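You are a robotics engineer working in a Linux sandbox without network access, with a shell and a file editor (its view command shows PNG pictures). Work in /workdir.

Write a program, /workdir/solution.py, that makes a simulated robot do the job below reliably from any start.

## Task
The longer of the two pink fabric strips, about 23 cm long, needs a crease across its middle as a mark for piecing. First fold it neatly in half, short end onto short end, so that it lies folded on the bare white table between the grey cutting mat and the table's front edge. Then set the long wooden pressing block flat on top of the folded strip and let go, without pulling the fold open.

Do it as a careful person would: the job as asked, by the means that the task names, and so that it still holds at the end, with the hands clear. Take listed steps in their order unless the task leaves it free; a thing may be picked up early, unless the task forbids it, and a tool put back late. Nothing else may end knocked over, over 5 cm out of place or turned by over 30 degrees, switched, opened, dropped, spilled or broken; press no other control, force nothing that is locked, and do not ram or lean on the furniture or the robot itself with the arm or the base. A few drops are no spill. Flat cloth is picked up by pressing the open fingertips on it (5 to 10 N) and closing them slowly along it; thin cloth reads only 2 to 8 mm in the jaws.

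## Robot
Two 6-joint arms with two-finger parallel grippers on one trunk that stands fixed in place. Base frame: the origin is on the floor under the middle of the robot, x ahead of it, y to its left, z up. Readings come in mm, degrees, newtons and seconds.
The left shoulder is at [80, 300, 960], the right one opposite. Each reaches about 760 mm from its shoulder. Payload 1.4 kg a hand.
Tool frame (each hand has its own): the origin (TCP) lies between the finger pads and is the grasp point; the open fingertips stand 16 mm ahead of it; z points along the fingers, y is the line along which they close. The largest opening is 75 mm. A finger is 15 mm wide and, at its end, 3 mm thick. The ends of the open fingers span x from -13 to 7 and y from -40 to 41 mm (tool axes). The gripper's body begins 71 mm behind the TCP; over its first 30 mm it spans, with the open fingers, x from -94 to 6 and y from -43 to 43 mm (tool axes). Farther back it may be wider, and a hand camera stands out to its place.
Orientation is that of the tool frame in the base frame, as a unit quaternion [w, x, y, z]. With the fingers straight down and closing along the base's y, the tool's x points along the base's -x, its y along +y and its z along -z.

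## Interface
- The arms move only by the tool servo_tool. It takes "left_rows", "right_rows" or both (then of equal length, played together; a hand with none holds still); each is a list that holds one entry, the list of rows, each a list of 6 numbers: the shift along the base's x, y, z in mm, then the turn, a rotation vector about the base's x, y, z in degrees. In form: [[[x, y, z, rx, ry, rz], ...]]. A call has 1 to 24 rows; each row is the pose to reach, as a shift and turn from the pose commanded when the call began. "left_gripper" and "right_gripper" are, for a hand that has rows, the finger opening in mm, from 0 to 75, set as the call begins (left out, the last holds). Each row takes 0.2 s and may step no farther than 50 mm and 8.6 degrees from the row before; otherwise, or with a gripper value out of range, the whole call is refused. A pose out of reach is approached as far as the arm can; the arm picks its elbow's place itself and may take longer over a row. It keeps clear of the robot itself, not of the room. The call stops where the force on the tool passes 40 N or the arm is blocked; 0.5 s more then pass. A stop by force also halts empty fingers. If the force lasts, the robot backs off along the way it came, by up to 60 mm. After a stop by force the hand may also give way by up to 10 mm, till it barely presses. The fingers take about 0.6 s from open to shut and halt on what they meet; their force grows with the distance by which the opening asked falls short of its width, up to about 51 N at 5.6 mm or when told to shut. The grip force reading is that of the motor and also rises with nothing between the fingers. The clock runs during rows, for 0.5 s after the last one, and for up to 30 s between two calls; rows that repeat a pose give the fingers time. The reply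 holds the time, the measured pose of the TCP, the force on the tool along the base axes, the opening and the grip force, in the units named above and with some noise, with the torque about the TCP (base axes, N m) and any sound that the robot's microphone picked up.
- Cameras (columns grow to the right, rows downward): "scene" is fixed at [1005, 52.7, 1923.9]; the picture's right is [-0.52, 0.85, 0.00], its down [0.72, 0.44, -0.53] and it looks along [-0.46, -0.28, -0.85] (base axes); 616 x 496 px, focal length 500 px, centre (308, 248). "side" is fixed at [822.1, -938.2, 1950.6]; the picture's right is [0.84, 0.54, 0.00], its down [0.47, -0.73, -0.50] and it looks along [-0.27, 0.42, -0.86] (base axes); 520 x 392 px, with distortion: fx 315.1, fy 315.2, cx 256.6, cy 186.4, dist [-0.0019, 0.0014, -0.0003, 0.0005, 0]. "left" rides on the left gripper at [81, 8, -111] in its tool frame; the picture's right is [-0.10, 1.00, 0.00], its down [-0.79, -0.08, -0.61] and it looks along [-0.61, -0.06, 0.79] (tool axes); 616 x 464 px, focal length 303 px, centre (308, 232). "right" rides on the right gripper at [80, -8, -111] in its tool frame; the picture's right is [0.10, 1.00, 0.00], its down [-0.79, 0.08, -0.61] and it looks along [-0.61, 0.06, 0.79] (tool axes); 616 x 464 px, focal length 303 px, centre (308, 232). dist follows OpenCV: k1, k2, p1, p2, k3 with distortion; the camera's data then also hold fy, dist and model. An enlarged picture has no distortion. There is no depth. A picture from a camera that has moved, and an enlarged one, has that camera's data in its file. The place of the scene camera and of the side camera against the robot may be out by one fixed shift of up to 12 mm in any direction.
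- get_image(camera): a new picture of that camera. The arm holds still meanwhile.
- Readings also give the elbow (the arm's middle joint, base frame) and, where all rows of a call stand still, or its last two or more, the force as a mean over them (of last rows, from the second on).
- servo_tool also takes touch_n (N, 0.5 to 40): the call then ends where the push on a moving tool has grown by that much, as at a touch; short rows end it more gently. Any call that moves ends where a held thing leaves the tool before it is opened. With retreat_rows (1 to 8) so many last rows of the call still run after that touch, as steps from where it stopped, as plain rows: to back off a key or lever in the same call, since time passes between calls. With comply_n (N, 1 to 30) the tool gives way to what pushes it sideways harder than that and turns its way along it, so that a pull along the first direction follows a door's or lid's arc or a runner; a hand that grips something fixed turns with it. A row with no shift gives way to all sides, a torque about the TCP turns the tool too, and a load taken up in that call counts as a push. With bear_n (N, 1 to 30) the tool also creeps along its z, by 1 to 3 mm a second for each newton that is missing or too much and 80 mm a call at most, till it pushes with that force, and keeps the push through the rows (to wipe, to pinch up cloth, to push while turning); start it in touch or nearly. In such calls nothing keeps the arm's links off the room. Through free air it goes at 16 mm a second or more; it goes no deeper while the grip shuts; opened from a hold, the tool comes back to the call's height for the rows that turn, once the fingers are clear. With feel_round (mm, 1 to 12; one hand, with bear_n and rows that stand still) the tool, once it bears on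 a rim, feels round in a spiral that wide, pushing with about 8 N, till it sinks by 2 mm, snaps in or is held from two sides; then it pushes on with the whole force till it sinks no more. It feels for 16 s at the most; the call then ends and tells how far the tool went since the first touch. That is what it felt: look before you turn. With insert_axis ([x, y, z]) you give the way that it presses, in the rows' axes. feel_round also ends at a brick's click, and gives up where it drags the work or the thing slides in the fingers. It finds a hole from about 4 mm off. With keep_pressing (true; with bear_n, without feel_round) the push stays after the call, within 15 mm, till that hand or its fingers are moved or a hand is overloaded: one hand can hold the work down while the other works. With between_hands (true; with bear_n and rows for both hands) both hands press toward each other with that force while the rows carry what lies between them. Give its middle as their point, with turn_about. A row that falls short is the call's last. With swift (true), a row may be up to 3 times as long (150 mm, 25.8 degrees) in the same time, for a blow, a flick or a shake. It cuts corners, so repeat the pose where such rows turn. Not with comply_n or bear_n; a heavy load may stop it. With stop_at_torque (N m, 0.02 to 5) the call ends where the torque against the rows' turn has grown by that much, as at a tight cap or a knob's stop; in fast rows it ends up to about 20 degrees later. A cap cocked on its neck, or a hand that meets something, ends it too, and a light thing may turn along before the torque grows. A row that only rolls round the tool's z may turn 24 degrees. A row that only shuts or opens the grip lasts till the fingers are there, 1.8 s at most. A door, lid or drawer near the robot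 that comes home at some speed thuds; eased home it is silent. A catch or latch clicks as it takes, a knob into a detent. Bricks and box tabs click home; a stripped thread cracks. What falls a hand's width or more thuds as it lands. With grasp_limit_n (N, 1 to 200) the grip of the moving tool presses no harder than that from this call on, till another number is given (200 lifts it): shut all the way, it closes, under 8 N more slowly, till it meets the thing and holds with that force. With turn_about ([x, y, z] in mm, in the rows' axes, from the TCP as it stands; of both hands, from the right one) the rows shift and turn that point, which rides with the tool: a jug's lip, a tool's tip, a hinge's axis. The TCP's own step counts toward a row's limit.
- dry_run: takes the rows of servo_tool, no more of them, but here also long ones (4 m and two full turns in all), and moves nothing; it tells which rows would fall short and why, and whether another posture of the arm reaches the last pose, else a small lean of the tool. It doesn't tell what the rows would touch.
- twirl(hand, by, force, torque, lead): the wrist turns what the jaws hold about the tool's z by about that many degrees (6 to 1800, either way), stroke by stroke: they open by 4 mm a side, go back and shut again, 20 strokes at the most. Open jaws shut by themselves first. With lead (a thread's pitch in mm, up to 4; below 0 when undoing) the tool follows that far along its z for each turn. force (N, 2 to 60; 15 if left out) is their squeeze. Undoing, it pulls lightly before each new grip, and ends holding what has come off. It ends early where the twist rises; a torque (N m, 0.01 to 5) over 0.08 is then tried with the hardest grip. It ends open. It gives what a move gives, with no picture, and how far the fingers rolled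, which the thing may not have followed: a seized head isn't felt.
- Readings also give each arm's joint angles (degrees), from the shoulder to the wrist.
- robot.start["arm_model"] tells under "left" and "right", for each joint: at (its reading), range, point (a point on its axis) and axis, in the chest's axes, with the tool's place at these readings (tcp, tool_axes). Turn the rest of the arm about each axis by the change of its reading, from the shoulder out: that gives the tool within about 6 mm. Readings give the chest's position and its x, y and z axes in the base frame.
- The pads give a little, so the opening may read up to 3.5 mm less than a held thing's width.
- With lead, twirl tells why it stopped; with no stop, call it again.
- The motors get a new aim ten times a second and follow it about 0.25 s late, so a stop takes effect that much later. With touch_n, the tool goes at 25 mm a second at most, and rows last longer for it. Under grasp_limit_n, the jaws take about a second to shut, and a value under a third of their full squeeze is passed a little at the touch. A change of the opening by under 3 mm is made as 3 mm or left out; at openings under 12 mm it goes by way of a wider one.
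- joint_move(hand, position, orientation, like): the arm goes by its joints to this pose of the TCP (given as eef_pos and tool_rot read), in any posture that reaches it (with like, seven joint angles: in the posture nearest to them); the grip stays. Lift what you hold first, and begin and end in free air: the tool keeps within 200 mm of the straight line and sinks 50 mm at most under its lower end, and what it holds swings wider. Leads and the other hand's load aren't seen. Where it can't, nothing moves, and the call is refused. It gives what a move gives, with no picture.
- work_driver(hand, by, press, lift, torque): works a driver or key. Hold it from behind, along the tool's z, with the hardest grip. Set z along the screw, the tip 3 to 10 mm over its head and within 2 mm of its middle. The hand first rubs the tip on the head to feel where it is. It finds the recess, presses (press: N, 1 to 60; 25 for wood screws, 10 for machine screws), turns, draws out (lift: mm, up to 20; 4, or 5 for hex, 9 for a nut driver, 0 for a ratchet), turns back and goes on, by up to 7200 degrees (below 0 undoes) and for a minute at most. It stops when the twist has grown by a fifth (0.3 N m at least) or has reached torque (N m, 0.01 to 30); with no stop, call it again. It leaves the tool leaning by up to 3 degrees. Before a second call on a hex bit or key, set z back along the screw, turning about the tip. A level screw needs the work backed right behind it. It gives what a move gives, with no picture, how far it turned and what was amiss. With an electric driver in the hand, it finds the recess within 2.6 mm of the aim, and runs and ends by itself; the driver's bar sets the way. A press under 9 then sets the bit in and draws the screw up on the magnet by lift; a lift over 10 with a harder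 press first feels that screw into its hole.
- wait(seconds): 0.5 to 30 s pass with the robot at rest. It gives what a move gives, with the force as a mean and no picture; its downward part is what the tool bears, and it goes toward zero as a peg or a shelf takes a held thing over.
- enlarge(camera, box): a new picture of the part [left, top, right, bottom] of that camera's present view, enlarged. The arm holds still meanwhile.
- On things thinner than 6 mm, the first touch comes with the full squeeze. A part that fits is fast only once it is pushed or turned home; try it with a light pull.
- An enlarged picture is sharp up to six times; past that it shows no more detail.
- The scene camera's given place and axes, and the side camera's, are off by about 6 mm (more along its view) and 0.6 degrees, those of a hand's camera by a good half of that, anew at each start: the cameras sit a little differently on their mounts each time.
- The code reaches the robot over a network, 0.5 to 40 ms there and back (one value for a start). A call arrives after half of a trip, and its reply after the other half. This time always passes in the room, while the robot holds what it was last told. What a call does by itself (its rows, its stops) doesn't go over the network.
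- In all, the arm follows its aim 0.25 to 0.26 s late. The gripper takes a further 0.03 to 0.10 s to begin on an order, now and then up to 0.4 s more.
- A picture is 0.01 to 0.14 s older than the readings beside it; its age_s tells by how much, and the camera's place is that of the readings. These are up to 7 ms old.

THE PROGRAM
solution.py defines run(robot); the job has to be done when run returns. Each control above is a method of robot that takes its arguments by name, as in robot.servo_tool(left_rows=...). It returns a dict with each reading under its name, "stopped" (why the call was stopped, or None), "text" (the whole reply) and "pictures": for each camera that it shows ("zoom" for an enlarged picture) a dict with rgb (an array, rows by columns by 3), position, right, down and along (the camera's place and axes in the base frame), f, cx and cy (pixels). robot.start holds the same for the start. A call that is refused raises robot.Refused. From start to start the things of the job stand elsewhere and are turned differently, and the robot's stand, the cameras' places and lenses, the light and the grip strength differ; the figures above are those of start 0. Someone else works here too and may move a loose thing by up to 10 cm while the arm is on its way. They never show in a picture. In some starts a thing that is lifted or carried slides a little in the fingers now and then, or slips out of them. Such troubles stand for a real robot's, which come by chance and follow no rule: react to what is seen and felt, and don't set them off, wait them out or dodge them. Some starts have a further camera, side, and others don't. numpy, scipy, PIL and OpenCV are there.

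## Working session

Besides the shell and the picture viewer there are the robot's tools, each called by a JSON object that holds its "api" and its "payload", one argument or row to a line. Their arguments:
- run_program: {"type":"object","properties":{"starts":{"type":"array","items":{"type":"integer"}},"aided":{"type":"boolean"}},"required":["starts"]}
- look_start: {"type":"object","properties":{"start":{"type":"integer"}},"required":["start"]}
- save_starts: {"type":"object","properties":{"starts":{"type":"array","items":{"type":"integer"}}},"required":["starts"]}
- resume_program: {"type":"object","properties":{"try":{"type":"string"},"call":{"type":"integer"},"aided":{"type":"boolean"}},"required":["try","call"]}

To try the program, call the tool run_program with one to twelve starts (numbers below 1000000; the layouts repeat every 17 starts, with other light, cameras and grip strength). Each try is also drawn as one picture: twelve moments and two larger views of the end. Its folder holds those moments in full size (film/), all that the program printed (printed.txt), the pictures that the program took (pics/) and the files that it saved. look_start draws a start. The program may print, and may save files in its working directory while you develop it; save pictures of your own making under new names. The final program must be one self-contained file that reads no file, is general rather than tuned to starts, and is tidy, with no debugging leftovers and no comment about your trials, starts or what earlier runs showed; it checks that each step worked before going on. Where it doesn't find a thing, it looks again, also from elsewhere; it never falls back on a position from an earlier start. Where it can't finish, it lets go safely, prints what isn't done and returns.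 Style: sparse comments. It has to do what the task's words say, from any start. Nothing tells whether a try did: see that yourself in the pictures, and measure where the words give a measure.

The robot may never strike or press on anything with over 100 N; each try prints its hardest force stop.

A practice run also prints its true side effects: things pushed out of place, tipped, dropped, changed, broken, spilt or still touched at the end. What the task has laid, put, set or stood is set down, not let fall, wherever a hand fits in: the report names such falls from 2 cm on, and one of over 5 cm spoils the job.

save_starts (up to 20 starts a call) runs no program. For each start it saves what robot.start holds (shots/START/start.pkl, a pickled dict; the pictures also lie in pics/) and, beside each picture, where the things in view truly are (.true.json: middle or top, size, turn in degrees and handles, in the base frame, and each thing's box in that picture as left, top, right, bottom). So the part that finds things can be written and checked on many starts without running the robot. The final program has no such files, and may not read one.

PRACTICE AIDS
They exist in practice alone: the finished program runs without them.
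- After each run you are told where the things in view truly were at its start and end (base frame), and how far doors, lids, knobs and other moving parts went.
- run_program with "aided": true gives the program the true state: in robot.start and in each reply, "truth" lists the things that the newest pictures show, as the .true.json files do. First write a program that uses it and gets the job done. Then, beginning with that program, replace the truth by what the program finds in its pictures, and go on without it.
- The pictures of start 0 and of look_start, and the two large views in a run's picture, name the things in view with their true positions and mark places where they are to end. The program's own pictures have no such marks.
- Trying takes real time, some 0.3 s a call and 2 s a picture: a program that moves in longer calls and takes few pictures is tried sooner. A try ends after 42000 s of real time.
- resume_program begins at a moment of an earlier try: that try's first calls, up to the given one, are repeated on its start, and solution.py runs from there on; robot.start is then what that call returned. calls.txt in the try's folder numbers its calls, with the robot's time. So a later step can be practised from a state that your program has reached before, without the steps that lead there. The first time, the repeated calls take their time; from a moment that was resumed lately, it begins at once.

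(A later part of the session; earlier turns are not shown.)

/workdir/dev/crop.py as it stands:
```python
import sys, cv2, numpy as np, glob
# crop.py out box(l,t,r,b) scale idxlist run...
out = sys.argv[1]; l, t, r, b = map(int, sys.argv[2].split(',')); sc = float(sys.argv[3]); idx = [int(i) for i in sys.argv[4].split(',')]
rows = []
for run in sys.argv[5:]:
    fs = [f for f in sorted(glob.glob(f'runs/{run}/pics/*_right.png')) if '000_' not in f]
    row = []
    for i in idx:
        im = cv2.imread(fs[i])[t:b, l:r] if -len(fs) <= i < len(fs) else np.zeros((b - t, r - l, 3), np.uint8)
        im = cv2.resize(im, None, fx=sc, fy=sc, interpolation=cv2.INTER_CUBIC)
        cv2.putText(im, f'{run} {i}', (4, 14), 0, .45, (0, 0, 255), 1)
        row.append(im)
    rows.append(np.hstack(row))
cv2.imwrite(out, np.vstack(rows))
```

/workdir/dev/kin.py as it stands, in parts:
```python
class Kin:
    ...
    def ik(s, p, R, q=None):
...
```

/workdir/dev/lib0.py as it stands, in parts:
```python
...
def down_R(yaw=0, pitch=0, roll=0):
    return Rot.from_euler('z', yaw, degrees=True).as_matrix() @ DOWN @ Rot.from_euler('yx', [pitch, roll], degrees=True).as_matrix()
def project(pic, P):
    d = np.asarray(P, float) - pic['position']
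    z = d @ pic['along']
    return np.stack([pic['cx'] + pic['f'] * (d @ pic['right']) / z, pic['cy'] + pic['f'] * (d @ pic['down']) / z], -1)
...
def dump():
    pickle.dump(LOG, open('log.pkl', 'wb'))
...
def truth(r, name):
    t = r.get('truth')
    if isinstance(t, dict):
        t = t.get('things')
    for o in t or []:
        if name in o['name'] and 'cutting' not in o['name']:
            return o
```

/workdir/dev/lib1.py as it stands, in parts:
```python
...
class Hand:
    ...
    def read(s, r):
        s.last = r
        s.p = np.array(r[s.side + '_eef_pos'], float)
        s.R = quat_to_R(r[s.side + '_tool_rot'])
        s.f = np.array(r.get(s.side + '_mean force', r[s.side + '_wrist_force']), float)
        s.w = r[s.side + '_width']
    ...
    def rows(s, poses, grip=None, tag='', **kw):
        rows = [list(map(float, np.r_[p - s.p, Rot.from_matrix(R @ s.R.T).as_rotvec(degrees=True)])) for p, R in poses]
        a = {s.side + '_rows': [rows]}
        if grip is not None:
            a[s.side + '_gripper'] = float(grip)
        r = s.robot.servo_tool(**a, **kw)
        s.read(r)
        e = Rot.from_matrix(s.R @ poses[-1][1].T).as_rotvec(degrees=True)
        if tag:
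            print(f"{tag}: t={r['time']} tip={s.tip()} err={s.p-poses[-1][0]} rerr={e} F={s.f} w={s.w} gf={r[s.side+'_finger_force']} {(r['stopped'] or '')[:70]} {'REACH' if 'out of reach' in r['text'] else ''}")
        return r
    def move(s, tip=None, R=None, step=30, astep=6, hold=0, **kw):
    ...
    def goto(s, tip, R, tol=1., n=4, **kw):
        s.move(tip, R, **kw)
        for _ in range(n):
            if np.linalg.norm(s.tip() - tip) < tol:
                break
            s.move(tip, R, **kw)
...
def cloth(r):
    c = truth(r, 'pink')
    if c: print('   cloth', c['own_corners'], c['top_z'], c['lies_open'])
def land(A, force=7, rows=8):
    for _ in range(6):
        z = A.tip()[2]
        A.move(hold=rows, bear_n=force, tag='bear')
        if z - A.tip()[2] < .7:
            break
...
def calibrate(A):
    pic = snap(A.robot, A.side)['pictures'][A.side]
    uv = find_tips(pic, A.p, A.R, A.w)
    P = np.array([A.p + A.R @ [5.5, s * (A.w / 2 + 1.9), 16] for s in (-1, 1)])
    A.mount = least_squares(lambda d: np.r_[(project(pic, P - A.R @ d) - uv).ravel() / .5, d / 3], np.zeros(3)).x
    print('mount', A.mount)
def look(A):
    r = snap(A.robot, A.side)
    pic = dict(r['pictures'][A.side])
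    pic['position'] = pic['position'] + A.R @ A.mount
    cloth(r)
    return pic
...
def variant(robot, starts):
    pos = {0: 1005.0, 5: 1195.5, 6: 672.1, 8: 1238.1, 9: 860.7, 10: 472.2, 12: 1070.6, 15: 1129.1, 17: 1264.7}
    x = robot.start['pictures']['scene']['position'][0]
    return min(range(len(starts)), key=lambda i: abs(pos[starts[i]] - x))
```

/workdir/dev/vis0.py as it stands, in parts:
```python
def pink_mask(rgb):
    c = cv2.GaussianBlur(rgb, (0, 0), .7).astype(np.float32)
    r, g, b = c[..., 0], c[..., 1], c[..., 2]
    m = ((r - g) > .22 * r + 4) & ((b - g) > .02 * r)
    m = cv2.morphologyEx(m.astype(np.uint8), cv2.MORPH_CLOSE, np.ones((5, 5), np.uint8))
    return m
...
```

View /workdir/tmp/a.png

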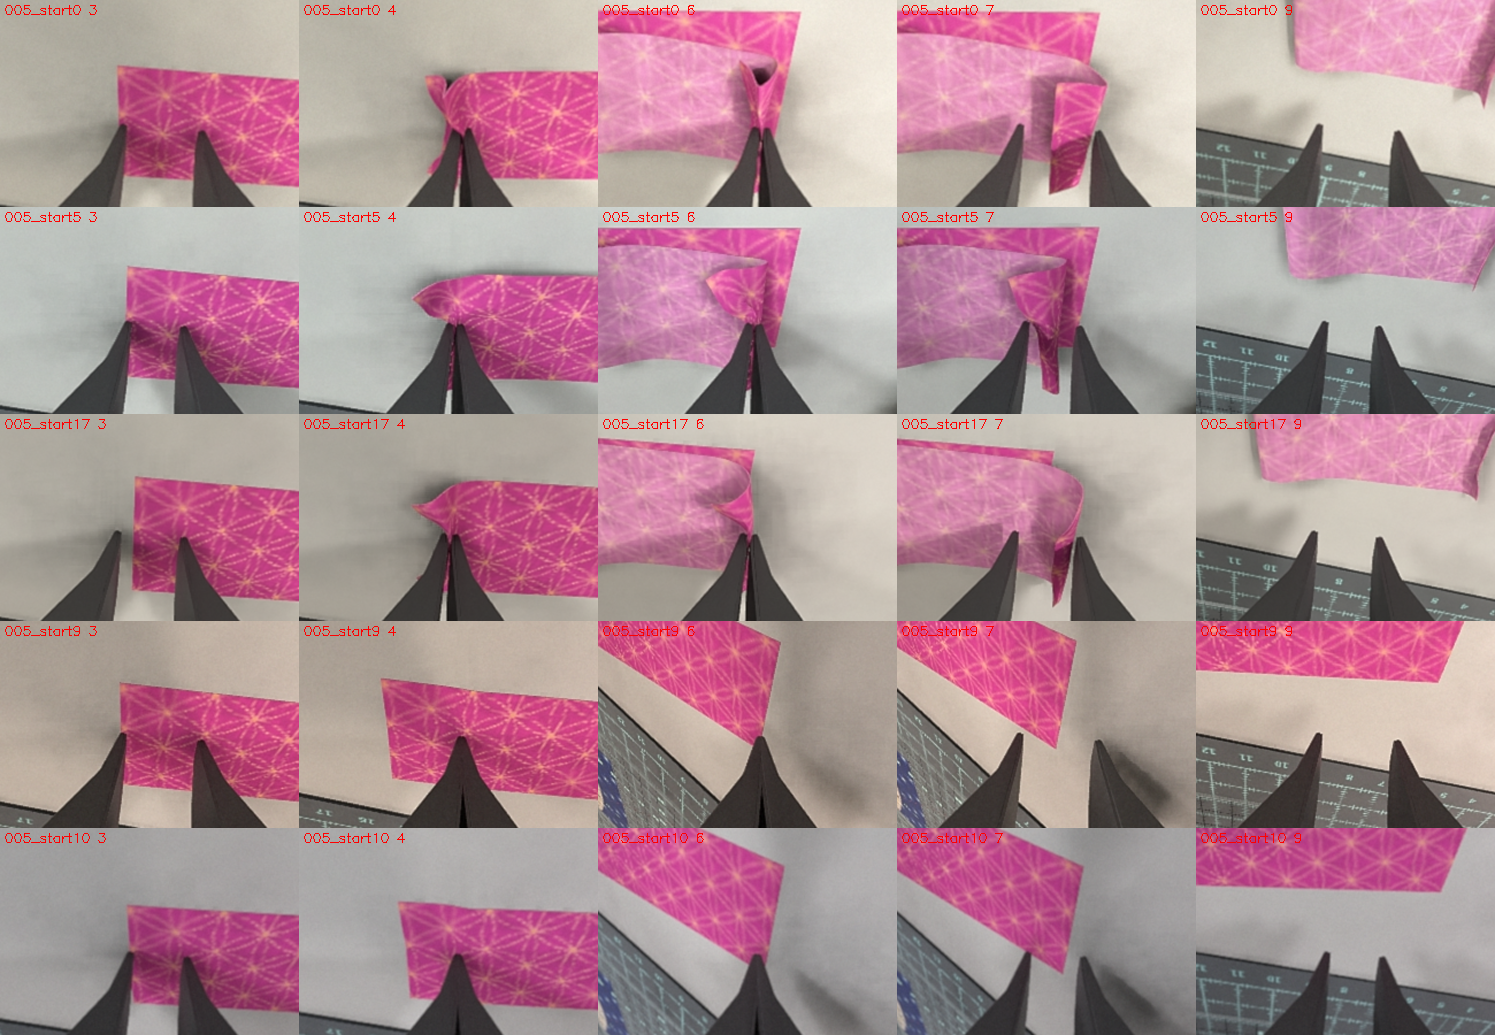

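```bash
cd /workdir; cat > dev/vis1.py <<'EOF'
from scipy import ndimage
from scipy.optimize import least_squares
def sample(img, uv):
    return ndimage.map_coordinates(img, [uv[..., 1], uv[..., 0]], order=1, mode='nearest')
def pinkness(rgb):
    c = rgb.astype(np.float32)
    return (c[..., 0] + .5 * c[..., 2] - 1.5 * c[..., 1]) / (c.sum(2) + 20)
def outline(rgb, mask, tone):
    """Sub-pixel border points of a blob, with outward normals, where it stands against the bright table."""
    c = max(cv2.findContours(mask.astype(np.uint8), cv2.RETR_EXTERNAL, cv2.CHAIN_APPROX_NONE)[0], key=len)
    p = c[:, 0].astype(float)
    t = np.roll(p, -4, 0) - np.roll(p, 4, 0)
    n = np.c_[-t[:, 1], t[:, 0]] / (np.linalg.norm(t, axis=1, keepdims=True) + 1e-9)
    s = np.arange(-5, 5.01, .5)
    line = p[:, None] + s[:, None] * n[:, None]
    prof = sample(tone, line)
    inner, outer = prof[:, :5].mean(1), prof[:, -4:].mean(1)
    level = np.clip((prof - outer[:, None]) / (inner - outer + 1e-6)[:, None], 0, 1)
    shift = s[0] - .25 + .5 * np.clip((level - .3) / .4, 0, 1).sum(1)
    light = sample(rgb.mean(2), line)
    ok = (light[:, -6:].min(1) > .85 * np.median(light[:, :5])) & (inner - outer > .5 * np.median(inner - outer)) & (abs(shift) < 3)
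    h, w = mask.shape
    ok &= (p.min(1) > 5) & (p[:, 0] < w - 6) & (p[:, 1] < h - 6)
    return (p + shift[:, None] * n)[ok], n[ok]
def hull_gap(poly, p, n):
    """Signed distance of border points from the like-facing sides of a convex outline."""
    poly = poly[cv2.convexHull(poly.astype(np.float32), returnPoints=False)[:, 0]]
    t = np.roll(poly, -1, 0) - poly
    N = np.c_[t[:, 1], -t[:, 0]] / (np.linalg.norm(t, axis=1, keepdims=True) + 1e-9)
    d = p @ N.T - (N * poly).sum(1)
    facing = n @ N.T
    return np.where(facing > np.minimum(.75, facing.max(1, keepdims=True) - .01), d, -1e9).max(1)
def turned(pic, E, pivot):
    return {**pic, 'position': pivot + E @ (pic['position'] - pivot), **{k: E @ pic[k] for k in ('right', 'down', 'along')}}
def fit_hand(pic, tip, model, p, n):
    def res(x):
        cam = turned(pic, Rot.from_rotvec(x[3:], degrees=True).as_matrix(), tip)
        return np.r_[hull_gap(project(cam, model + x[:3]), p, n), x[:3] / 30, x[3:] / 3]
    x = np.zeros(6)
    for scale in (10, 2, .4):
        x = least_squares(res, x, loss='cauchy', f_scale=scale, diff_step=None, x_scale=[3, 3, 3, 1, 1, 1]).x
    r = res(x)[:-6]
    return x, np.median(abs(r)), (abs(r) < 1).sum()
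def blob_near(mask, uv):
    k, lab, st, cen = cv2.connectedComponentsWithStats(mask.astype(np.uint8))
    d = np.linalg.norm(cen - uv, axis=1) + 1e4 * (st[:, 4] < 300)
    return lab == 1 + np.argmin(d[1:])
EOF
cat > tmp/t4.py <<'EOF'
for f in ('lib0','kin','vis0','vis1'): exec(open(f'dev/{f}.py').read())
np.set_printoptions(precision=1, suppress=True, linewidth=150)
import re
C=np.array([[458.0, -436.0, 880.0], [520.0, -425.0, 880.0], [482.0, -204.0, 880.0], [420.0, -207.0, 880.0]])
for st in (0,5,6,9,10,17):
    L=pickle.load(open(f'runs/005_start{st}/log.pkl','rb'))
    mount=np.array(re.search(r'mount \[(.*)\]',open(f'runs/005_start{st}/printed.txt').read()).group(1).split(),float)
    for k,(t,r) in enumerate(L[:4]):
        pic=dict(r['pictures']['right'])
        M=np.array([pic['right'],pic['down'],pic['along']]).T
        M0=np.array([[.1,1,0],[-.79,.08,-.61],[-.61,.06,.79]]).T
        R=Rot.from_matrix(M@np.linalg.inv(M0)).as_matrix()
        tip=pic['position']+R@(np.array([0,0,16])-[80.4,-8,-111])
        pic['position']=pic['position']+R@mount
        m=blob_near(pink_mask(pic['rgb']),project(pic,C.mean(0)))
        p,n=outline(pic['rgb'],m,pinkness(pic['rgb']))
        x,e,c=fit_hand(pic,tip,C,p,n)
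        E=Rot.from_rotvec(x[3:],degrees=True).as_matrix()
        print(st,k,tip,x,round(e,2),c,len(p),'roll',round(np.degrees((E@R)[2,1]),1))
EOF
python3 tmp/t4.py
```

```text
0 0 [ 380.  -422.7  991.4] [ 3.3  0.6  2.4  0.3  0.5 -1. ] 0.12 482 486 roll 0.3
0 1 [ 485.  -411.8  895.8] [ 4.  -0.6 -2.1 -0.3  2.8 -1.2] 0.14 685 703 roll 0.4
0 2 [ 484.7 -412.7  890.6] [ 4.9 -1.  -3.4 -0.4  3.3 -1.2] 0.14 668 691 roll -0.0
0 3 [ 489.8 -413.7  882.4] [ 3.5 -0.8 -1.2 -0.2  1.9 -1.2] 0.14 654 673 roll -0.3
5 0 [ 380.2 -420.3  991.2] [ 2.4 -0.8  2.3  1.5  0.2  0.3] 0.11 474 480 roll 1.5
5 1 [ 486.9 -416.7  896.9] [ 1.  -1.8  2.1  1.4  0.4  0.2] 0.13 693 695 roll 1.5
5 2 [ 485.  -418.4  890.7] [ 0.7 -2.4  1.9  1.4  0.3  0.3] 0.13 670 672 roll 1.3
5 3 [ 488.5 -418.5  881.9] [ 1.  -1.5  1.2  1.3  0.2  0.1] 0.12 651 656 roll 0.9
6 0 [ 382.8 -420.6  991.7] [ 1.8 -1.6  2.5  1.5  1.6  1.1] 0.11 482 485 roll 1.7
6 1 [ 485.6 -420.1  894.1] [-1.5 -2.8  5.7  1.6  0.2  1. ] 0.12 664 666 roll 1.6
6 2 [ 486.6 -422.3  891.8] [-2.2 -4.5  5.4  1.5  0.1  1.2] 0.12 658 658 roll 1.6
6 3 [ 490.1 -423.5  882.3] [-1.7 -4.6  4.2  1.4  0.2  1.1] 0.13 635 637 roll 1.2
9 0 [ 380.4 -422.3  990.8] [ 1.6  7.3 -0.7 -1.  -3.5  0.5] 0.12 480 484 roll -1.5
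9 1 [ 486.  -411.7  895.4] [ 4.   3.4 -8.  -1.6 -0.3  0.3] 0.13 678 695 roll -1.6
9 2 [ 480.4 -409.7  887.2] [ 4.6  4.  -7.4 -1.5 -0.5  0.2] 0.13 656 676 roll -1.2
9 3 [ 487.3 -409.3  879.5] [ 7.8  4.5 -8.6 -1.6 -0.6 -0.7] 0.14 648 664 roll -2.2
10 0 [ 377.9 -418.1  989.5] [ 2.7  5.8 -0.4  0.2 -2.8 -1.5] 0.12 496 497 roll -0.2
10 1 [ 486.5 -417.5  891.5] [ 0.9  3.3 -1.9  0.3 -2.  -1.7] 0.13 675 675 roll 0.0
10 2 [ 478.3 -414.3  888.7] [ 3.6  2.7 -5.2  0.  -0.3 -1.5] 0.13 667 668 roll 0.3
10 3 [ 490.6 -416.8  880.1] [11.4  2.5 -8.3 -0.4  0.2 -3.7] 0.13 652 654 roll -1.6
17 0 [ 382.8 -421.3  991.1] [ 2.8  0.4  2.6  0.3  1.2 -0.2] 0.13 489 493 roll 0.3
17 1 [ 487.  -422.7  896. ] [ 0.4 -1.5  3.6  0.2  0.6 -0.4] 0.13 705 721 roll 0.5
17 2 [ 487.  -424.2  891.7] [-0.5 -2.9  4.   0.2  0.3 -0.2] 0.13 704 715 roll 0.6
17 3 [ 491.2 -425.6  882.3] [ 1.3 -2.   2.7  0.1  0.6 -0.8] 0.14 658 674 roll -0.1
```

```bash
cd /workdir; python3 - <<'EOF'
s=open('dev/lib1.py').read()
s=s.replace("print(f\"{tag}","log(f\"{tag}").replace("print('mount'","log('mount'").replace("if c: print(","if c: log(")
s="_LF = open('log.txt', 'w')\ndef log(*a):\n    print(*a, file=_LF, flush=True)\n"+s
s=s.replace("def land(A, force=7, rows=8):","def land(A, force=7, rows=8, **kw):").replace("bear_n=force, tag='bear')","bear_n=force, tag='bear', **kw)")
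open('dev/lib1.py','w').write(s)
EOF
cat > dev/e4.py <<'EOF'
VAR = [dict(lev=.8, roll=0), dict(lev=-.7, roll=25), dict(lev=2, roll=45),
       dict(lev=.8, roll=45), dict(lev=.8, roll=25), dict(lev=3.2, roll=55)]
def see_strip(A, C):
    pic = look(A)
    m = blob_near(pink_mask(pic['rgb']), project(pic, C.mean(0)))
    p, n = outline(pic['rgb'], m, pinkness(pic['rgb']))
    x, e, c = fit_hand(pic, A.tip(), C, p, n)
    E = Rot.from_rotvec(x[3:], degrees=True).as_matrix()
    log('fit', x, round(e, 2), c, 'roll', round(np.degrees((E @ A.R)[2, 1]), 1))
    return x[:3], E
def run(robot):
    V = VAR[variant(robot, [0, 5, 6, 9, 10, 17])]
    print(V)
    A = Hand(robot, 'right')
    C = np.array(truth(robot.start, 'pink')['own_corners'])
    e0, e1 = C[:2].mean(0), C[2:].mean(0)
    L = np.linalg.norm(e1 - e0)
    u = (e1 - e0) / L
    n = np.cross(u, [0, 0, 1])
    yaw = np.degrees(np.arctan2(u[1], u[0])) - 90
    Rw = Rot.from_rotvec(n * V['lev'], degrees=True).as_matrix() @ down_R(yaw, -12)
    OPEN, EDGE = V.get('open', 26), V.get('edge', -4)
    A.move([385, -420, 990], Rw, grip=75)
    calibrate(A)
    A.move(e0 + u * 60 + [10, 0, 70], Rw, grip=OPEN)
    d, E = see_strip(A, C)
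    g = e0 + u * (OPEN / 2 + EDGE)
    A.goto(g + d + [0, 0, 15], E.T @ Rw, n=1)
    d2, E2 = see_strip(A, C)
    d[1] = d2[1]
    A.goto(g + d + [0, 0, 12], E.T @ Rw, n=1, tag='hover')
    ax = -.35 * n - [0, 0, 1]
    ax = list(map(float, ax / np.linalg.norm(ax)))
    land(A, insert_axis=ax)
    d2, E2 = see_strip(A, C)
    z0 = A.tip()[2]
    A.move(hold=8, bear_n=7, grip=0, tag='close', insert_axis=ax)
    print('roll', round(np.degrees((E2 @ A.R)[2, 1]), 1), 'w', A.w)
    look(A)
    g = A.tip()
    a = OPEN / 2 + EDGE
    D = L - 2 * a + V.get('more', -12)
    R = E.T @ Rw
    A.move(g + [0, 0, 45] + u * 10, R, step=8)
    A.move(g + u * D / 2 + [0, 0, 85], R, step=10, tag='mid')
    look(A)
    R2 = Rot.from_rotvec(-n * np.radians(V['roll'])).as_matrix() @ R
    A.move(g + u * (D - 25) + [0, 0, 45], R2, step=10, astep=4)
    A.goto(g + u * D + [0, 0, 8 + V['roll'] / 6], R2, step=5, n=1, tag='down')
    look(A)
    A.move(hold=4, grip=20, tag='open')
    look(A)
    A.move(A.tip() - R2[:, 2] * 50 + [0, 0, 10], R2, step=8, tag='up')
    A.move(g + u * (D - 50) + [-20, 0, 60], R)
    look(A)
    dump()
EOF
cat dev/lib0.py dev/kin.py dev/vis0.py dev/vis1.py dev/lib1.py dev/e4.py > solution.py
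```

```text
(no output)
```

{"api": "run_program", "payload": {
  "starts": [0,5,6,9,10,17],
  "aided": true
}}

```text
start 0: the program ran to its end; ended at 30 s after 26 calls; force stops 0; side effects: none; picture: runs/006_start0/film.png
truly, at the start (base frame, mm): long pink fabric strip middle [470.0, -318.0, 880.0], its own corners [[458.0, -436.0, 880.0], [520.0, -425.0, 880.0], [482.0, -204.0, 880.0], [420.0, -207.0, 880.0]], 100% lying open; cutting table front strip top [425.0, -500.0, 880.0], turned -90.0 degrees; wooden pressing clapper middle [446.0, 33.0, 900.0], turned 71.0 degrees
truly, at the end (base frame, mm): long pink fabric strip middle [457.0, -265.0, 882.0], its own corners [[423.0, -212.0, 891.0], [483.0, -210.0, 890.0], [482.0, -215.0, 880.0], [420.0, -214.0, 880.0]], 53% lying open; cutting table front strip top [425.0, -500.0, 880.0], turned -90.0 degrees; wooden pressing clapper middle [446.0, 33.0, 900.0], turned 71.0 degrees; clear quilting ruler middle [792.0, -378.0, 885.0], turned -90.0 degrees; blue and cream quilt unit middle [819.0, -445.0, 883.0], its own corners [[683.0, -389.0, 883.0], [685.0, -499.0, 883.0], [950.0, -499.0, 883.0], [950.0, -390.0, 883.0]], 100% lying open
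{'lev': 0.8, 'roll': 0}
roll 0.6 w 1.6

start 5: the program ran to its end; ended at 30 s after 26 calls; force stops 0; side effects: none; picture: runs/006_start5/film.png
truly, at the start (base frame, mm): long pink fabric strip middle [470.0, -318.0, 880.0], its own corners [[458.0, -436.0, 880.0], [520.0, -425.0, 880.0], [482.0, -204.0, 880.0], [420.0, -207.0, 880.0]], 100% lying open; cutting table front strip top [425.0, -500.0, 880.0], turned -90.0 degrees; wooden pressing clapper middle [500.0, -15.0, 900.0], turned 92.0 degrees
truly, at the end (base frame, mm): long pink fabric strip middle [438.0, -265.0, 883.0], its own corners [[422.0, -209.0, 898.0], [480.0, -209.0, 892.0], [438.0, -216.0, 880.0], [378.0, -231.0, 880.0]], 65% lying open; cutting table front strip top [425.0, -500.0, 880.0], turned -90.0 degrees; wooden pressing clapper middle [500.0, -15.0, 900.0], turned 92.0 degrees; clear quilting ruler middle [792.0, -378.0, 885.0], turned -90.0 degrees; blue and cream quilt unit middle [819.0, -445.0, 883.0], its own corners [[683.0, -389.0, 883.0], [685.0, -499.0, 883.0], [950.0, -499.0, 883.0], [950.0, -390.0, 883.0]], 100% lying open
{'lev': -0.7, 'roll': 25}
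roll -1.4 w 1.6

start 6: the program ran to its end; ended at 30 s after 26 calls; force stops 0; side effects: none; picture: runs/006_start6/film.png
truly, at the start (base frame, mm): long pink fabric strip middle [470.0, -318.0, 880.0], its own corners [[458.0, -436.0, 880.0], [520.0, -425.0, 880.0], [482.0, -204.0, 880.0], [420.0, -207.0, 880.0]], 100% lying open; cutting table front strip top [425.0, -500.0, 880.0], turned -90.0 degrees; wooden pressing clapper middle [435.0, -34.0, 900.0], turned -99.0 degrees
truly, at the end (base frame, mm): long pink fabric strip middle [442.0, -271.0, 882.0], its own corners [[428.0, -212.0, 890.0], [488.0, -215.0, 890.0], [448.0, -223.0, 880.0], [386.0, -232.0, 880.0]], 66% lying open; cutting table front strip top [425.0, -500.0, 880.0], turned -90.0 degrees; wooden pressing clapper middle [435.0, -34.0, 900.0], turned -99.0 degrees; clear quilting ruler middle [792.0, -378.0, 885.0], turned -90.0 degrees; blue and cream quilt unit middle [819.0, -445.0, 883.0], its own corners [[683.0, -389.0, 883.0], [685.0, -499.0, 883.0], [950.0, -499.0, 883.0], [950.0, -390.0, 883.0]], 100% lying open
{'lev': 2, 'roll': 45}
roll 1.4 w 1.4

start 9: the program ran to its end; ended at 30 s after 25 calls; force stops 0; side effects: none; picture: runs/006_start9/film.png
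truly, at the start (base frame, mm): long pink fabric strip middle [470.0, -318.0, 880.0], its own corners [[458.0, -436.0, 880.0], [520.0, -425.0, 880.0], [482.0, -204.0, 880.0], [420.0, -207.0, 880.0]], 100% lying open; cutting table front strip top [425.0, -500.0, 880.0], turned -90.0 degrees; wooden pressing clapper middle [438.0, 1.0, 900.0], turned -72.0 degrees
truly, at the end (base frame, mm): long pink fabric strip middle [452.0, -255.0, 882.0], its own corners [[422.0, -199.0, 889.0], [482.0, -198.0, 890.0], [473.0, -206.0, 880.0], [411.0, -208.0, 880.0]], 56% lying open; cutting table front strip top [425.0, -500.0, 880.0], turned -90.0 degrees; wooden pressing clapper middle [438.0, 1.0, 900.0], turned -72.0 degrees; clear quilting ruler middle [792.0, -378.0, 885.0], turned -90.0 degrees; blue and cream quilt unit middle [819.0, -445.0, 883.0], its own corners [[683.0, -389.0, 883.0], [685.0, -499.0, 883.0], [950.0, -499.0, 883.0], [950.0, -390.0, 883.0]], 100% lying open
{'lev': 0.8, 'roll': 45}
roll -0.2 w 1.6

start 10: the program ran to its end; ended at 31 s after 26 calls; force stops 0; side effects: none; picture: runs/006_start10/film.png
truly, at the start (base frame, mm): long pink fabric strip middle [470.0, -318.0, 880.0], its own corners [[458.0, -436.0, 880.0], [520.0, -425.0, 880.0], [482.0, -204.0, 880.0], [420.0, -207.0, 880.0]], 100% lying open; cutting table front strip top [425.0, -500.0, 880.0], turned -90.0 degrees; wooden pressing clapper middle [473.0, -34.0, 900.0], turned 83.0 degrees
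truly, at the end (base frame, mm): long pink fabric strip middle [458.0, -259.0, 883.0], its own corners [[421.0, -204.0, 889.0], [480.0, -199.0, 890.0], [483.0, -213.0, 880.0], [421.0, -213.0, 880.0]], 53% lying open; cutting table front strip top [425.0, -500.0, 880.0], turned -90.0 degrees; wooden pressing clapper middle [473.0, -34.0, 900.0], turned 83.0 degrees; clear quilting ruler middle [792.0, -378.0, 885.0], turned -90.0 degrees; blue and cream quilt unit middle [819.0, -445.0, 883.0], its own corners [[683.0, -389.0, 883.0], [685.0, -499.0, 883.0], [950.0, -499.0, 883.0], [950.0, -390.0, 883.0]], 100% lying open
{'lev': 0.8, 'roll': 25}
roll -0.2 w 1.6

start 17: the program ran to its end; ended at 31 s after 25 calls; force stops 0; side effects: none; picture: runs/006_start17/film.png
truly, at the start (base frame, mm): long pink fabric strip middle [470.0, -318.0, 880.0], its own corners [[458.0, -436.0, 880.0], [520.0, -425.0, 880.0], [482.0, -204.0, 880.0], [420.0, -207.0, 880.0]], 100% lying open; cutting table front strip top [425.0, -500.0, 880.0], turned -90.0 degrees; wooden pressing clapper middle [446.0, 33.0, 900.0], turned 71.0 degrees
truly, at the end (base frame, mm): long pink fabric strip middle [461.0, -266.0, 882.0], its own corners [[428.0, -214.0, 889.0], [489.0, -214.0, 891.0], [484.0, -215.0, 880.0], [422.0, -214.0, 880.0]], 54% lying open; cutting table front strip top [425.0, -500.0, 880.0], turned -90.0 degrees; wooden pressing clapper middle [446.0, 33.0, 900.0], turned 71.0 degrees; clear quilting ruler middle [792.0, -378.0, 885.0], turned -90.0 degrees; blue and cream quilt unit middle [819.0, -445.0, 883.0], its own corners [[683.0, -389.0, 883.0], [685.0, -499.0, 883.0], [950.0, -499.0, 883.0], [950.0, -390.0, 883.0]], 100%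 lying open
{'lev': 3.2, 'roll': 55}
roll 2.5 w 1.4
```

```bash
cd /workdir; python3 dev/crop.py tmp/a.png 190,70,470,260 1.0 3,4,5,6,7,8 006_start0 006_start5 006_start6 006_start9 006_start17; for s in 5 6 17; do echo $s; grep -A1 'bear\|close\|hover' runs/006_start$s/log.txt | cut -c1-135 | grep -v '^--' | tail -n +3; done
```

```text
5
bear: t=9.0 tip=[ 486.2 -427.4  882.9] err=[-2.3 -0.4 -9.6] rerr=[-0.1 -0.9 -0.1] F=[ 5.6 -0.9  5.2] w=26.4 gf=0.3  
bear: t=11.3 tip=[ 486.3 -427.6  882.7] err=[-0.1 -0.2 -0.3] rerr=[ 0.2 -0.6  0. ] F=[ 5.6 -0.7  8.7] w=26.4 gf=0.4  
   cloth [[458.0, -436.0, 880.0], [521.0, -425.0, 880.0], [482.0, -204.0, 880.0], [419.0, -207.0, 880.0]] 880.0 1.0
close: t=13.8 tip=[ 486.5 -427.3  882.5] err=[ 0.   0.4 -0.2] rerr=[-0.3 -0.8  0.1] F=[2.7 0.1 8.7] w=1.6 gf=51.4  
   cloth [[468.0, -443.0, 881.0], [514.0, -429.0, 885.0], [445.0, -226.0, 880.0], [385.0, -241.0, 880.0]] 893.0 0.97
6
bear: t=9.0 tip=[ 486.8 -428.5  883.4] err=[-2.8 -1.3 -8.6] rerr=[-0.2 -2.1  0.1] F=[ 8.5 -1.7  3.5] w=26.4 gf=0.0  
bear: t=11.3 tip=[ 486.7 -428.7  883.3] err=[-0.4 -0.1 -0.2] rerr=[-0.4 -1.1 -0.1] F=[ 5.9 -1.1  8. ] w=26.4 gf=1.2  
   cloth [[458.0, -436.0, 880.0], [520.0, -425.0, 880.0], [482.0, -204.0, 880.0], [420.0, -207.0, 880.0]] 880.0 1.0
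close: t=13.9 tip=[ 487.2 -427.3  883.3] err=[0.3 1.3 0. ] rerr=[ 0.3 -0.7  0.1] F=[3.4 0.1 8.7] w=1.4 gf=54.0  
   cloth [[478.0, -439.0, 886.0], [515.0, -433.0, 880.0], [445.0, -225.0, 880.0], [385.0, -240.0, 880.0]] 894.0 0.98
17
bear: t=9.0 tip=[ 488.1 -425.6  883.1] err=[-2.2 -1.1 -7.7] rerr=[-0.3 -1.2 -0.2] F=[ 6.9 -1.4  5.5] w=25.9 gf=0.0  
bear: t=11.3 tip=[ 488.  -425.8  882.9] err=[-0.3 -0.2 -0.3] rerr=[-0.1 -0.7 -0. ] F=[ 5.6 -0.7  8.6] w=25.9 gf=0.1  
   cloth [[458.0, -436.0, 880.0], [520.0, -425.0, 880.0], [482.0, -204.0, 880.0], [420.0, -207.0, 880.0]] 880.0 1.0
close: t=14.3 tip=[ 488.2 -426.6  882.4] err=[ 0.1 -0.8 -0.5] rerr=[-0.1 -0.4  0.2] F=[ 4.1 -0.6  9.8] w=1.4 gf=51.3  
   cloth [[467.0, -441.0, 884.0], [515.0, -430.0, 880.0], [482.0, -216.0, 880.0], [419.0, -220.0, 880.0]] 889.0 1.0
```

View /workdir/tmp/a.png

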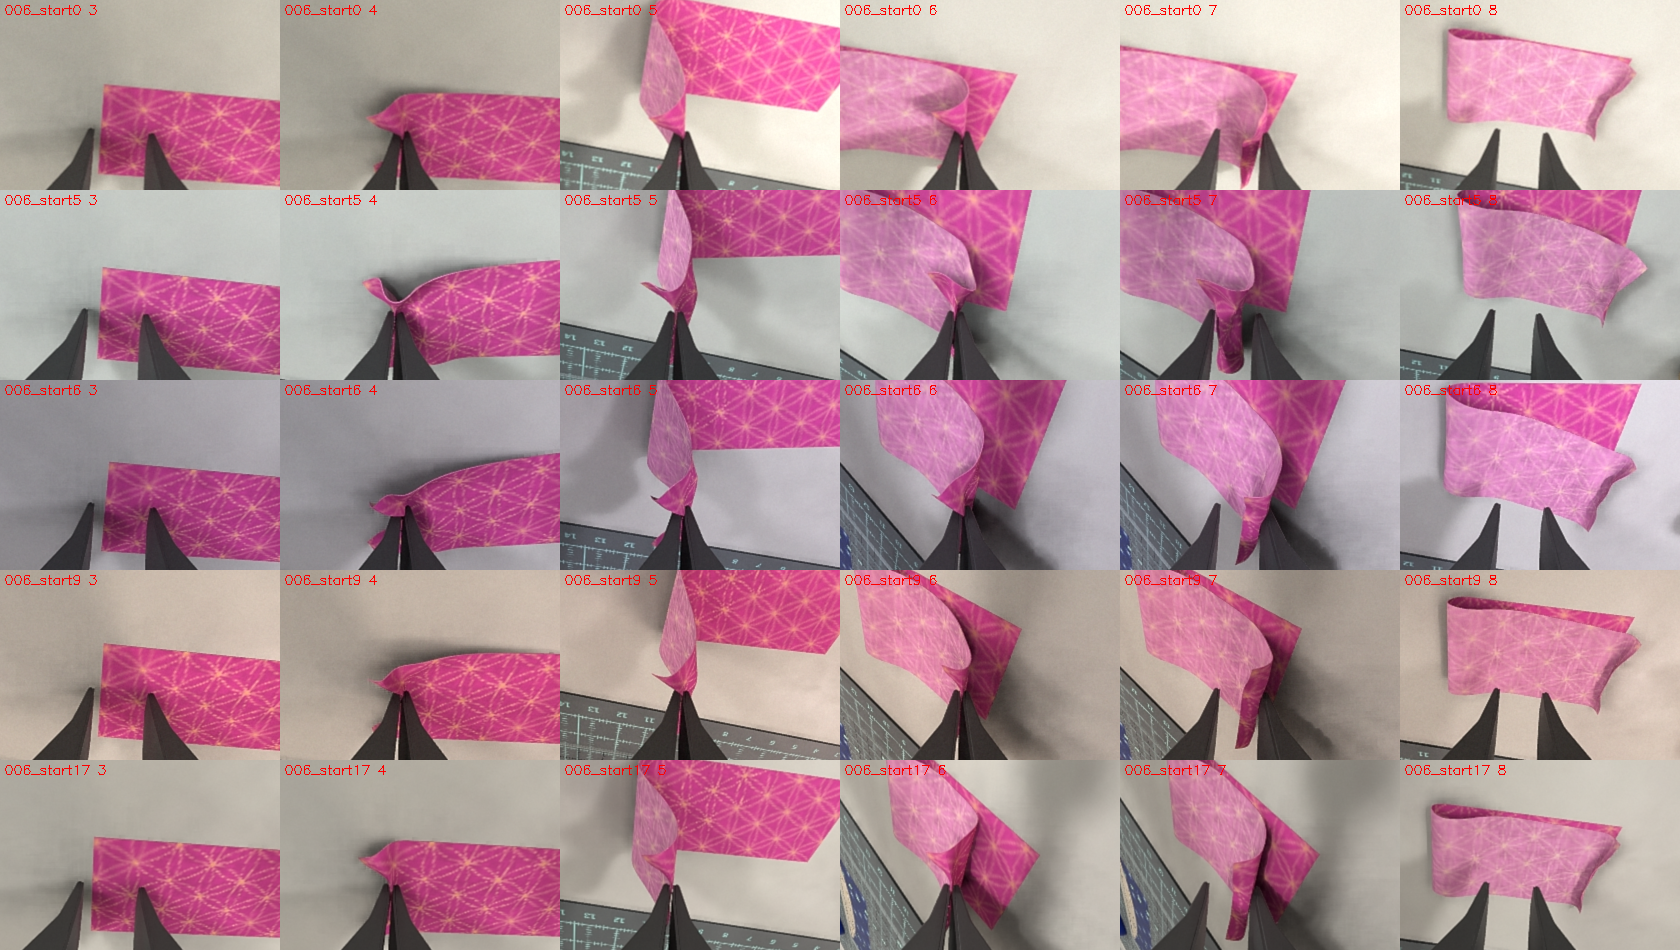

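```bash
cd /workdir; cat > tmp/t5.py <<'EOF'
for f in ('lib0','kin','vis0','vis1'): exec(open(f'dev/{f}.py').read())
np.set_printoptions(precision=1, suppress=True, linewidth=150)
def model(L,w1,w2,rc,re,H,rb):
    out=[]
    for sx,w in ((1,w1),(-1,w2)):
        for sy in (1,-1):
            for a in np.radians(np.linspace(0,90,6)):
                for z,ins in [(H-re+re*np.sin(b),re-re*np.cos(b)) for b in np.radians([0,30,60,90])]+[(rb,0),(0,rb)]:
                    out.append([sx*(L/2-rc+(rc-ins)*np.cos(a)),sy*(w/2-rc+(rc-ins)*np.sin(a)),z])
    return np.array(out)
def woodness(rgb):
    c=rgb.astype(np.float32); return (c[...,0]-c[...,2])/(c.sum(2)+20)
L=pickle.load(open('runs/002_start0/log.pkl','rb'))
data=[]
for k in (0,1):
    z=L[k][1]['pictures']['zoom']; t=woodness(z['rgb'])
    m=blob_near(cv2.morphologyEx((cv2.GaussianBlur(t,(0,0),1)>.09).astype(np.uint8),cv2.MORPH_OPEN,np.ones((5,5))),[308,230])
    c=max(cv2.findContours(m.astype(np.uint8), cv2.RETR_EXTERNAL, cv2.CHAIN_APPROX_NONE)[0], key=len)
    p=c[:,0].astype(float); tt=np.roll(p,-4,0)-np.roll(p,4,0); n=np.c_[-tt[:,1],tt[:,0]]/np.linalg.norm(tt,axis=1,keepdims=True)
    data.append((z,p+.5*n,n))
def res(x):
    M=model(*x[:7]); r=[]
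    for k,(z,p,n) in enumerate(data):
        a=x[7+3*k:10+3*k]
        r.append(hull_gap(project(z,M@Rot.from_euler('z',a[2],degrees=True).as_matrix().T+[a[0],a[1],880]),p,n))
    return np.r_[np.concatenate(r),(x[5]-40)*10]
x=np.array([200,67,52,12,5,40,1,436,20,71,446,33,71.])
for s in (10,1): x=least_squares(res,x,loss='cauchy',f_scale=s).x
print(x,np.median(abs(res(x))))
s=pickle.load(open('shots/0/start.pkl','rb'))
K=Kin(s,'right')
print('smallest pitch that reaches, per yaw 0,30,..150')
for y in (-150,-50,0,50,100,140):
    row=[]
    for x in (350,420,490,560,600):
        cell=[]
        for yaw in range(0,180,30):
            best='--'
            for pitch in (10,20,30,40,50):
                if any(min(K.ik(np.array([x,y,z],float),down_R(yw,-pitch))[1] for z in (905,965))>4 for yw in (yaw,yaw-180)):
                    best=str(pitch);break
            cell.append(best)
        row.append(' '.join(cell))
    print(y,' | '.join(row))
EOF
python3 tmp/t5.py
```

```text
[200.9  69.1  53.9  14.3  -0.   41.4  14.  435.2  26.   71.1 459.1  15.5  71. ] 0.28143585541778293
smallest pitch that reaches, per yaw 0,30,..150
-150 10 10 10 10 10 10 | 10 10 10 10 10 10 | 10 10 20 20 40 20 | 30 30 30 -- -- 30 | 40 40 40 -- -- 40
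-50 10 10 10 10 10 10 | 10 10 10 10 -- 10 | 20 20 20 30 -- 30 | 40 30 40 -- -- 50 | 40 40 50 -- -- --
0 10 10 10 10 10 10 | 20 20 20 20 -- 30 | 30 30 30 40 -- 50 | 40 40 40 -- -- -- | 50 50 50 -- -- --
50 20 10 10 20 20 -- | 30 20 20 30 -- -- | 40 30 30 40 -- -- | 50 50 50 -- -- -- | -- 50 -- -- -- --
100 30 20 20 20 30 -- | 40 30 30 40 -- -- | 50 40 40 50 -- -- | -- 50 50 -- -- -- | -- -- -- -- -- --
140 40 30 30 30 40 -- | 50 40 40 40 -- -- | -- 50 50 -- -- -- | -- -- -- -- -- -- | -- -- -- -- -- --
```

```bash
cd /workdir; python3 - <<'EOF'
s=open('dev/e4.py').read()
s=s.replace(s[:s.index('def see_strip')],"VAR = [dict(lev=.8, roll=0, more=-42, f=2), dict(lev=.8, roll=0, more=-42, f=5), dict(lev=.8, roll=0, more=-42, f=0)]\n")
s=s.replace("[0, 5, 6, 9, 10, 17]","[0, 10, 17]")
s=s.replace("    dump()\n","""    c = np.array(truth(A.last, 'pink')['own_corners']); print(c.tolist())
    top, bot = c[:2].mean(0), c[2:].mean(0)
    P = top - u * 25; P[2] = z0
    if V['f']:
        A.goto(P + [0, 0, 20], R, n=1, grip=0)
        land(A, force=V['f'], insert_axis=ax)
        look(A)
        t0 = A.tip()
        A.move(t0 + u * 25 + n * 10, step=3, bear_n=V['f'], insert_axis=ax, tag='slide')
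        look(A)
    else:
        P = top - u * 9; P[2] = z0
        A.goto(P + [0, 0, 20], R, n=1, grip=30)
        land(A, force=5, insert_axis=ax)
        look(A)
        A.move(hold=8, bear_n=5, grip=0, tag='close', insert_axis=ax)
        look(A)
    A.move(A.tip() + [0, 0, 50], R, step=8)
    look(A)
    dump()
""")
open('dev/e5.py','w').write(s)
EOF
cat dev/lib0.py dev/kin.py dev/vis0.py dev/vis1.py dev/lib1.py dev/e5.py > solution.py
```

```text
(no output)
```

{"api": "run_program", "payload": {
  "starts": [0,10,17],
  "aided": true
}}

```text
start 0: the program ran to its end; ended at 39 s after 35 calls; force stops 0; side effects: none; picture: runs/007_start0/film.png
truly, at the start (base frame, mm): long pink fabric strip middle [470.0, -318.0, 880.0], its own corners [[458.0, -436.0, 880.0], [520.0, -425.0, 880.0], [482.0, -204.0, 880.0], [420.0, -207.0, 880.0]], 100% lying open; cutting table front strip top [425.0, -500.0, 880.0], turned -90.0 degrees; wooden pressing clapper middle [446.0, 33.0, 900.0], turned 71.0 degrees
truly, at the end (base frame, mm): long pink fabric strip middle [462.0, -261.0, 882.0], its own corners [[431.0, -221.0, 890.0], [491.0, -220.0, 891.0], [488.0, -198.0, 880.0], [425.0, -195.0, 880.0]], 58% lying open; cutting table front strip top [425.0, -500.0, 880.0], turned -90.0 degrees; wooden pressing clapper middle [446.0, 33.0, 900.0], turned 71.0 degrees; clear quilting ruler middle [792.0, -378.0, 885.0], turned -90.0 degrees; blue and cream quilt unit middle [819.0, -445.0, 883.0], its own corners [[683.0, -389.0, 883.0], [685.0, -499.0, 883.0], [950.0, -499.0, 883.0], [950.0, -390.0, 883.0]], 100% lying open
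{'lev': 0.8, 'roll': 0, 'more': -42, 'f': 2}
roll 0.8 w 1.6
[[427.0, -241.0, 890.0], [487.0, -239.0, 891.0], [484.0, -217.0, 880.0], [421.0, -215.0, 880.0]]

start 10: the program ran to its end; ended at 40 s after 35 calls; force stops 0; side effects: none; picture: runs/007_start10/film.png
truly, at the start (base frame, mm): long pink fabric strip middle [470.0, -318.0, 880.0], its own corners [[458.0, -436.0, 880.0], [520.0, -425.0, 880.0], [482.0, -204.0, 880.0], [420.0, -207.0, 880.0]], 100% lying open; cutting table front strip top [425.0, -500.0, 880.0], turned -90.0 degrees; wooden pressing clapper middle [473.0, -34.0, 900.0], turned 83.0 degrees
truly, at the end (base frame, mm): long pink fabric strip middle [461.0, -260.0, 882.0], its own corners [[432.0, -218.0, 890.0], [492.0, -218.0, 891.0], [483.0, -198.0, 880.0], [421.0, -197.0, 880.0]], 58% lying open; cutting table front strip top [425.0, -500.0, 880.0], turned -90.0 degrees; wooden pressing clapper middle [473.0, -34.0, 900.0], turned 83.0 degrees; clear quilting ruler middle [792.0, -378.0, 885.0], turned -90.0 degrees; blue and cream quilt unit middle [819.0, -445.0, 883.0], its own corners [[683.0, -389.0, 883.0], [685.0, -499.0, 883.0], [950.0, -499.0, 883.0], [950.0, -390.0, 883.0]], 100% lying open
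{'lev': 0.8, 'roll': 0, 'more': -42, 'f': 5}
roll -0.8 w 1.6
[[429.0, -236.0, 890.0], [489.0, -236.0, 891.0], [480.0, -215.0, 880.0], [417.0, -215.0, 880.0]]

start 17: the program ran to its end; ended at 43 s after 34 calls; force stops 0; side effects: pink strip long is still touched; picture: runs/007_start17/film.png
truly, at the start (base frame, mm): long pink fabric strip middle [470.0, -318.0, 880.0], its own corners [[458.0, -436.0, 880.0], [520.0, -425.0, 880.0], [482.0, -204.0, 880.0], [420.0, -207.0, 880.0]], 100% lying open; cutting table front strip top [425.0, -500.0, 880.0], turned -90.0 degrees; wooden pressing clapper middle [446.0, 33.0, 900.0], turned 71.0 degrees
truly, at the end (base frame, mm): long pink fabric strip middle [450.0, -269.0, 898.0], its own corners [[422.0, -241.0, 923.0], [471.0, -237.0, 930.0], [469.0, -233.0, 887.0], [410.0, -247.0, 887.0]], 37% lying open; cutting table front strip top [425.0, -500.0, 880.0], turned -90.0 degrees; wooden pressing clapper middle [446.0, 33.0, 900.0], turned 71.0 degrees; clear quilting ruler middle [792.0, -378.0, 885.0], turned -90.0 degrees; blue and cream quilt unit middle [819.0, -445.0, 883.0], its own corners [[683.0, -389.0, 883.0], [685.0, -499.0, 883.0], [950.0, -499.0, 883.0], [950.0, -390.0, 883.0]], 100% lying open
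{'lev': 0.8, 'roll': 0, 'more': -42, 'f': 0}
roll 0.6 w 1.4
[[426.0, -239.0, 890.0], [486.0, -237.0, 891.0], [482.0, -215.0, 880.0], [420.0, -214.0, 880.0]]
```

{"api": "save_starts", "payload": {
  "starts": [100,101,102,103,104,105,106,107,108,109,110,111,112,113,114,115,116,117,118,119]
}}

```text
shots/100: start.pkl, pics/000_scene.true.json, pics/000_right.true.json, pics/000_left.true.json, pics/000_side.true.json
shots/101: start.pkl, pics/000_scene.true.json, pics/000_right.true.json, pics/000_left.true.json, pics/000_side.true.json
shots/102: start.pkl, pics/000_scene.true.json, pics/000_right.true.json, pics/000_left.true.json, pics/000_side.true.json
shots/103: start.pkl, pics/000_scene.true.json, pics/000_right.true.json, pics/000_left.true.json, pics/000_side.true.json
shots/104: start.pkl, pics/000_scene.true.json, pics/000_right.true.json, pics/000_left.true.json, pics/000_side.true.json
shots/105: start.pkl, pics/000_scene.true.json, pics/000_right.true.json, pics/000_left.true.json, pics/000_side.true.json
shots/106: start.pkl, pics/000_scene.true.json, pics/000_right.true.json, pics/000_left.true.json, pics/000_side.true.json
shots/107: start.pkl, pics/000_scene.true.json, pics/000_right.true.json, pics/000_left.true.json, pics/000_side.true.json
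shots/108: start.pkl, pics/000_scene.true.json, pics/000_right.true.json, pics/000_left.true.json, pics/000_side.true.json
shots/109: start.pkl, pics/000_scene.true.json, pics/000_right.true.json, pics/000_left.true.json, pics/000_side.true.json
shots/110: start.pkl, pics/000_scene.true.json, pics/000_right.true.json, pics/000_left.true.json, pics/000_side.true.json
shots/111: start.pkl, pics/000_scene.true.json, pics/000_right.true.json, pics/000_left.true.json, pics/000_side.true.json
shots/112: start.pkl, pics/000_scene.true.json, pics/000_right.true.json, pics/000_left.true.json, pics/000_side.true.json
shots/113: start.pkl, pics/000_scene.true.json, pics/000_right.true.json, pics/000_left.true.json, pics/000_side.true.json
shots/114: start.pkl, pics/000_scene.true.json, pics/000_right.true.json, pics/000_left.true.json, pics/000_side.true.json
shots/115: start.pkl, pics/000_scene.true.json, pics/000_right.true.json, pics/000_left.true.json, pics/000_side.true.json
shots/116: start.pkl, pics/000_scene.true.json, pics/000_right.true.json, pics/000_left.true.json, pics/000_side.true.json
shots/117: start.pkl, pics/000_scene.true.json, pics/000_right.true.json, pics/000_left.true.json, pics/000_side.true.json
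shots/118: start.pkl, pics/000_scene.true.json, pics/000_right.true.json, pics/000_left.true.json, pics/000_side.true.json
shots/119: start.pkl, pics/000_scene.true.json, pics/000_right.true.json, pics/000_left.true.json, pics/000_side.true.json
```

{"api": "save_starts", "payload": {
  "starts": [120,121,122,123,124,125,126,127,128,129,130,131,132,133,134,135,136,137,138,139]
}}

```text
shots/120: start.pkl, pics/000_scene.true.json, pics/000_right.true.json, pics/000_left.true.json, pics/000_side.true.json
shots/121: start.pkl, pics/000_scene.true.json, pics/000_right.true.json, pics/000_left.true.json, pics/000_side.true.json
shots/122: start.pkl, pics/000_scene.true.json, pics/000_right.true.json, pics/000_left.true.json, pics/000_side.true.json
shots/123: start.pkl, pics/000_scene.true.json, pics/000_right.true.json, pics/000_left.true.json, pics/000_side.true.json
shots/124: start.pkl, pics/000_scene.true.json, pics/000_right.true.json, pics/000_left.true.json, pics/000_side.true.json
shots/125: start.pkl, pics/000_scene.true.json, pics/000_right.true.json, pics/000_left.true.json, pics/000_side.true.json
shots/126: start.pkl, pics/000_scene.true.json, pics/000_right.true.json, pics/000_left.true.json, pics/000_side.true.json
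shots/127: start.pkl, pics/000_scene.true.json, pics/000_right.true.json, pics/000_left.true.json, pics/000_side.true.json
shots/128: start.pkl, pics/000_scene.true.json, pics/000_right.true.json, pics/000_left.true.json, pics/000_side.true.json
shots/129: start.pkl, pics/000_scene.true.json, pics/000_right.true.json, pics/000_left.true.json, pics/000_side.true.json
shots/130: start.pkl, pics/000_scene.true.json, pics/000_right.true.json, pics/000_left.true.json, pics/000_side.true.json
shots/131: start.pkl, pics/000_scene.true.json, pics/000_right.true.json, pics/000_left.true.json, pics/000_side.true.json
shots/132: start.pkl, pics/000_scene.true.json, pics/000_right.true.json, pics/000_left.true.json, pics/000_side.true.json
shots/133: start.pkl, pics/000_scene.true.json, pics/000_right.true.json, pics/000_left.true.json, pics/000_side.true.json
shots/134: start.pkl, pics/000_scene.true.json, pics/000_right.true.json, pics/000_left.true.json, pics/000_side.true.json
shots/135: start.pkl, pics/000_scene.true.json, pics/000_right.true.json, pics/000_left.true.json, pics/000_side.true.json
shots/136: start.pkl, pics/000_scene.true.json, pics/000_right.true.json, pics/000_left.true.json, pics/000_side.true.json
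shots/137: start.pkl, pics/000_scene.true.json, pics/000_right.true.json, pics/000_left.true.json, pics/000_side.true.json
shots/138: start.pkl, pics/000_scene.true.json, pics/000_right.true.json, pics/000_left.true.json, pics/000_side.true.json
shots/139: start.pkl, pics/000_scene.true.json, pics/000_right.true.json, pics/000_left.true.json, pics/000_side.true.json
```

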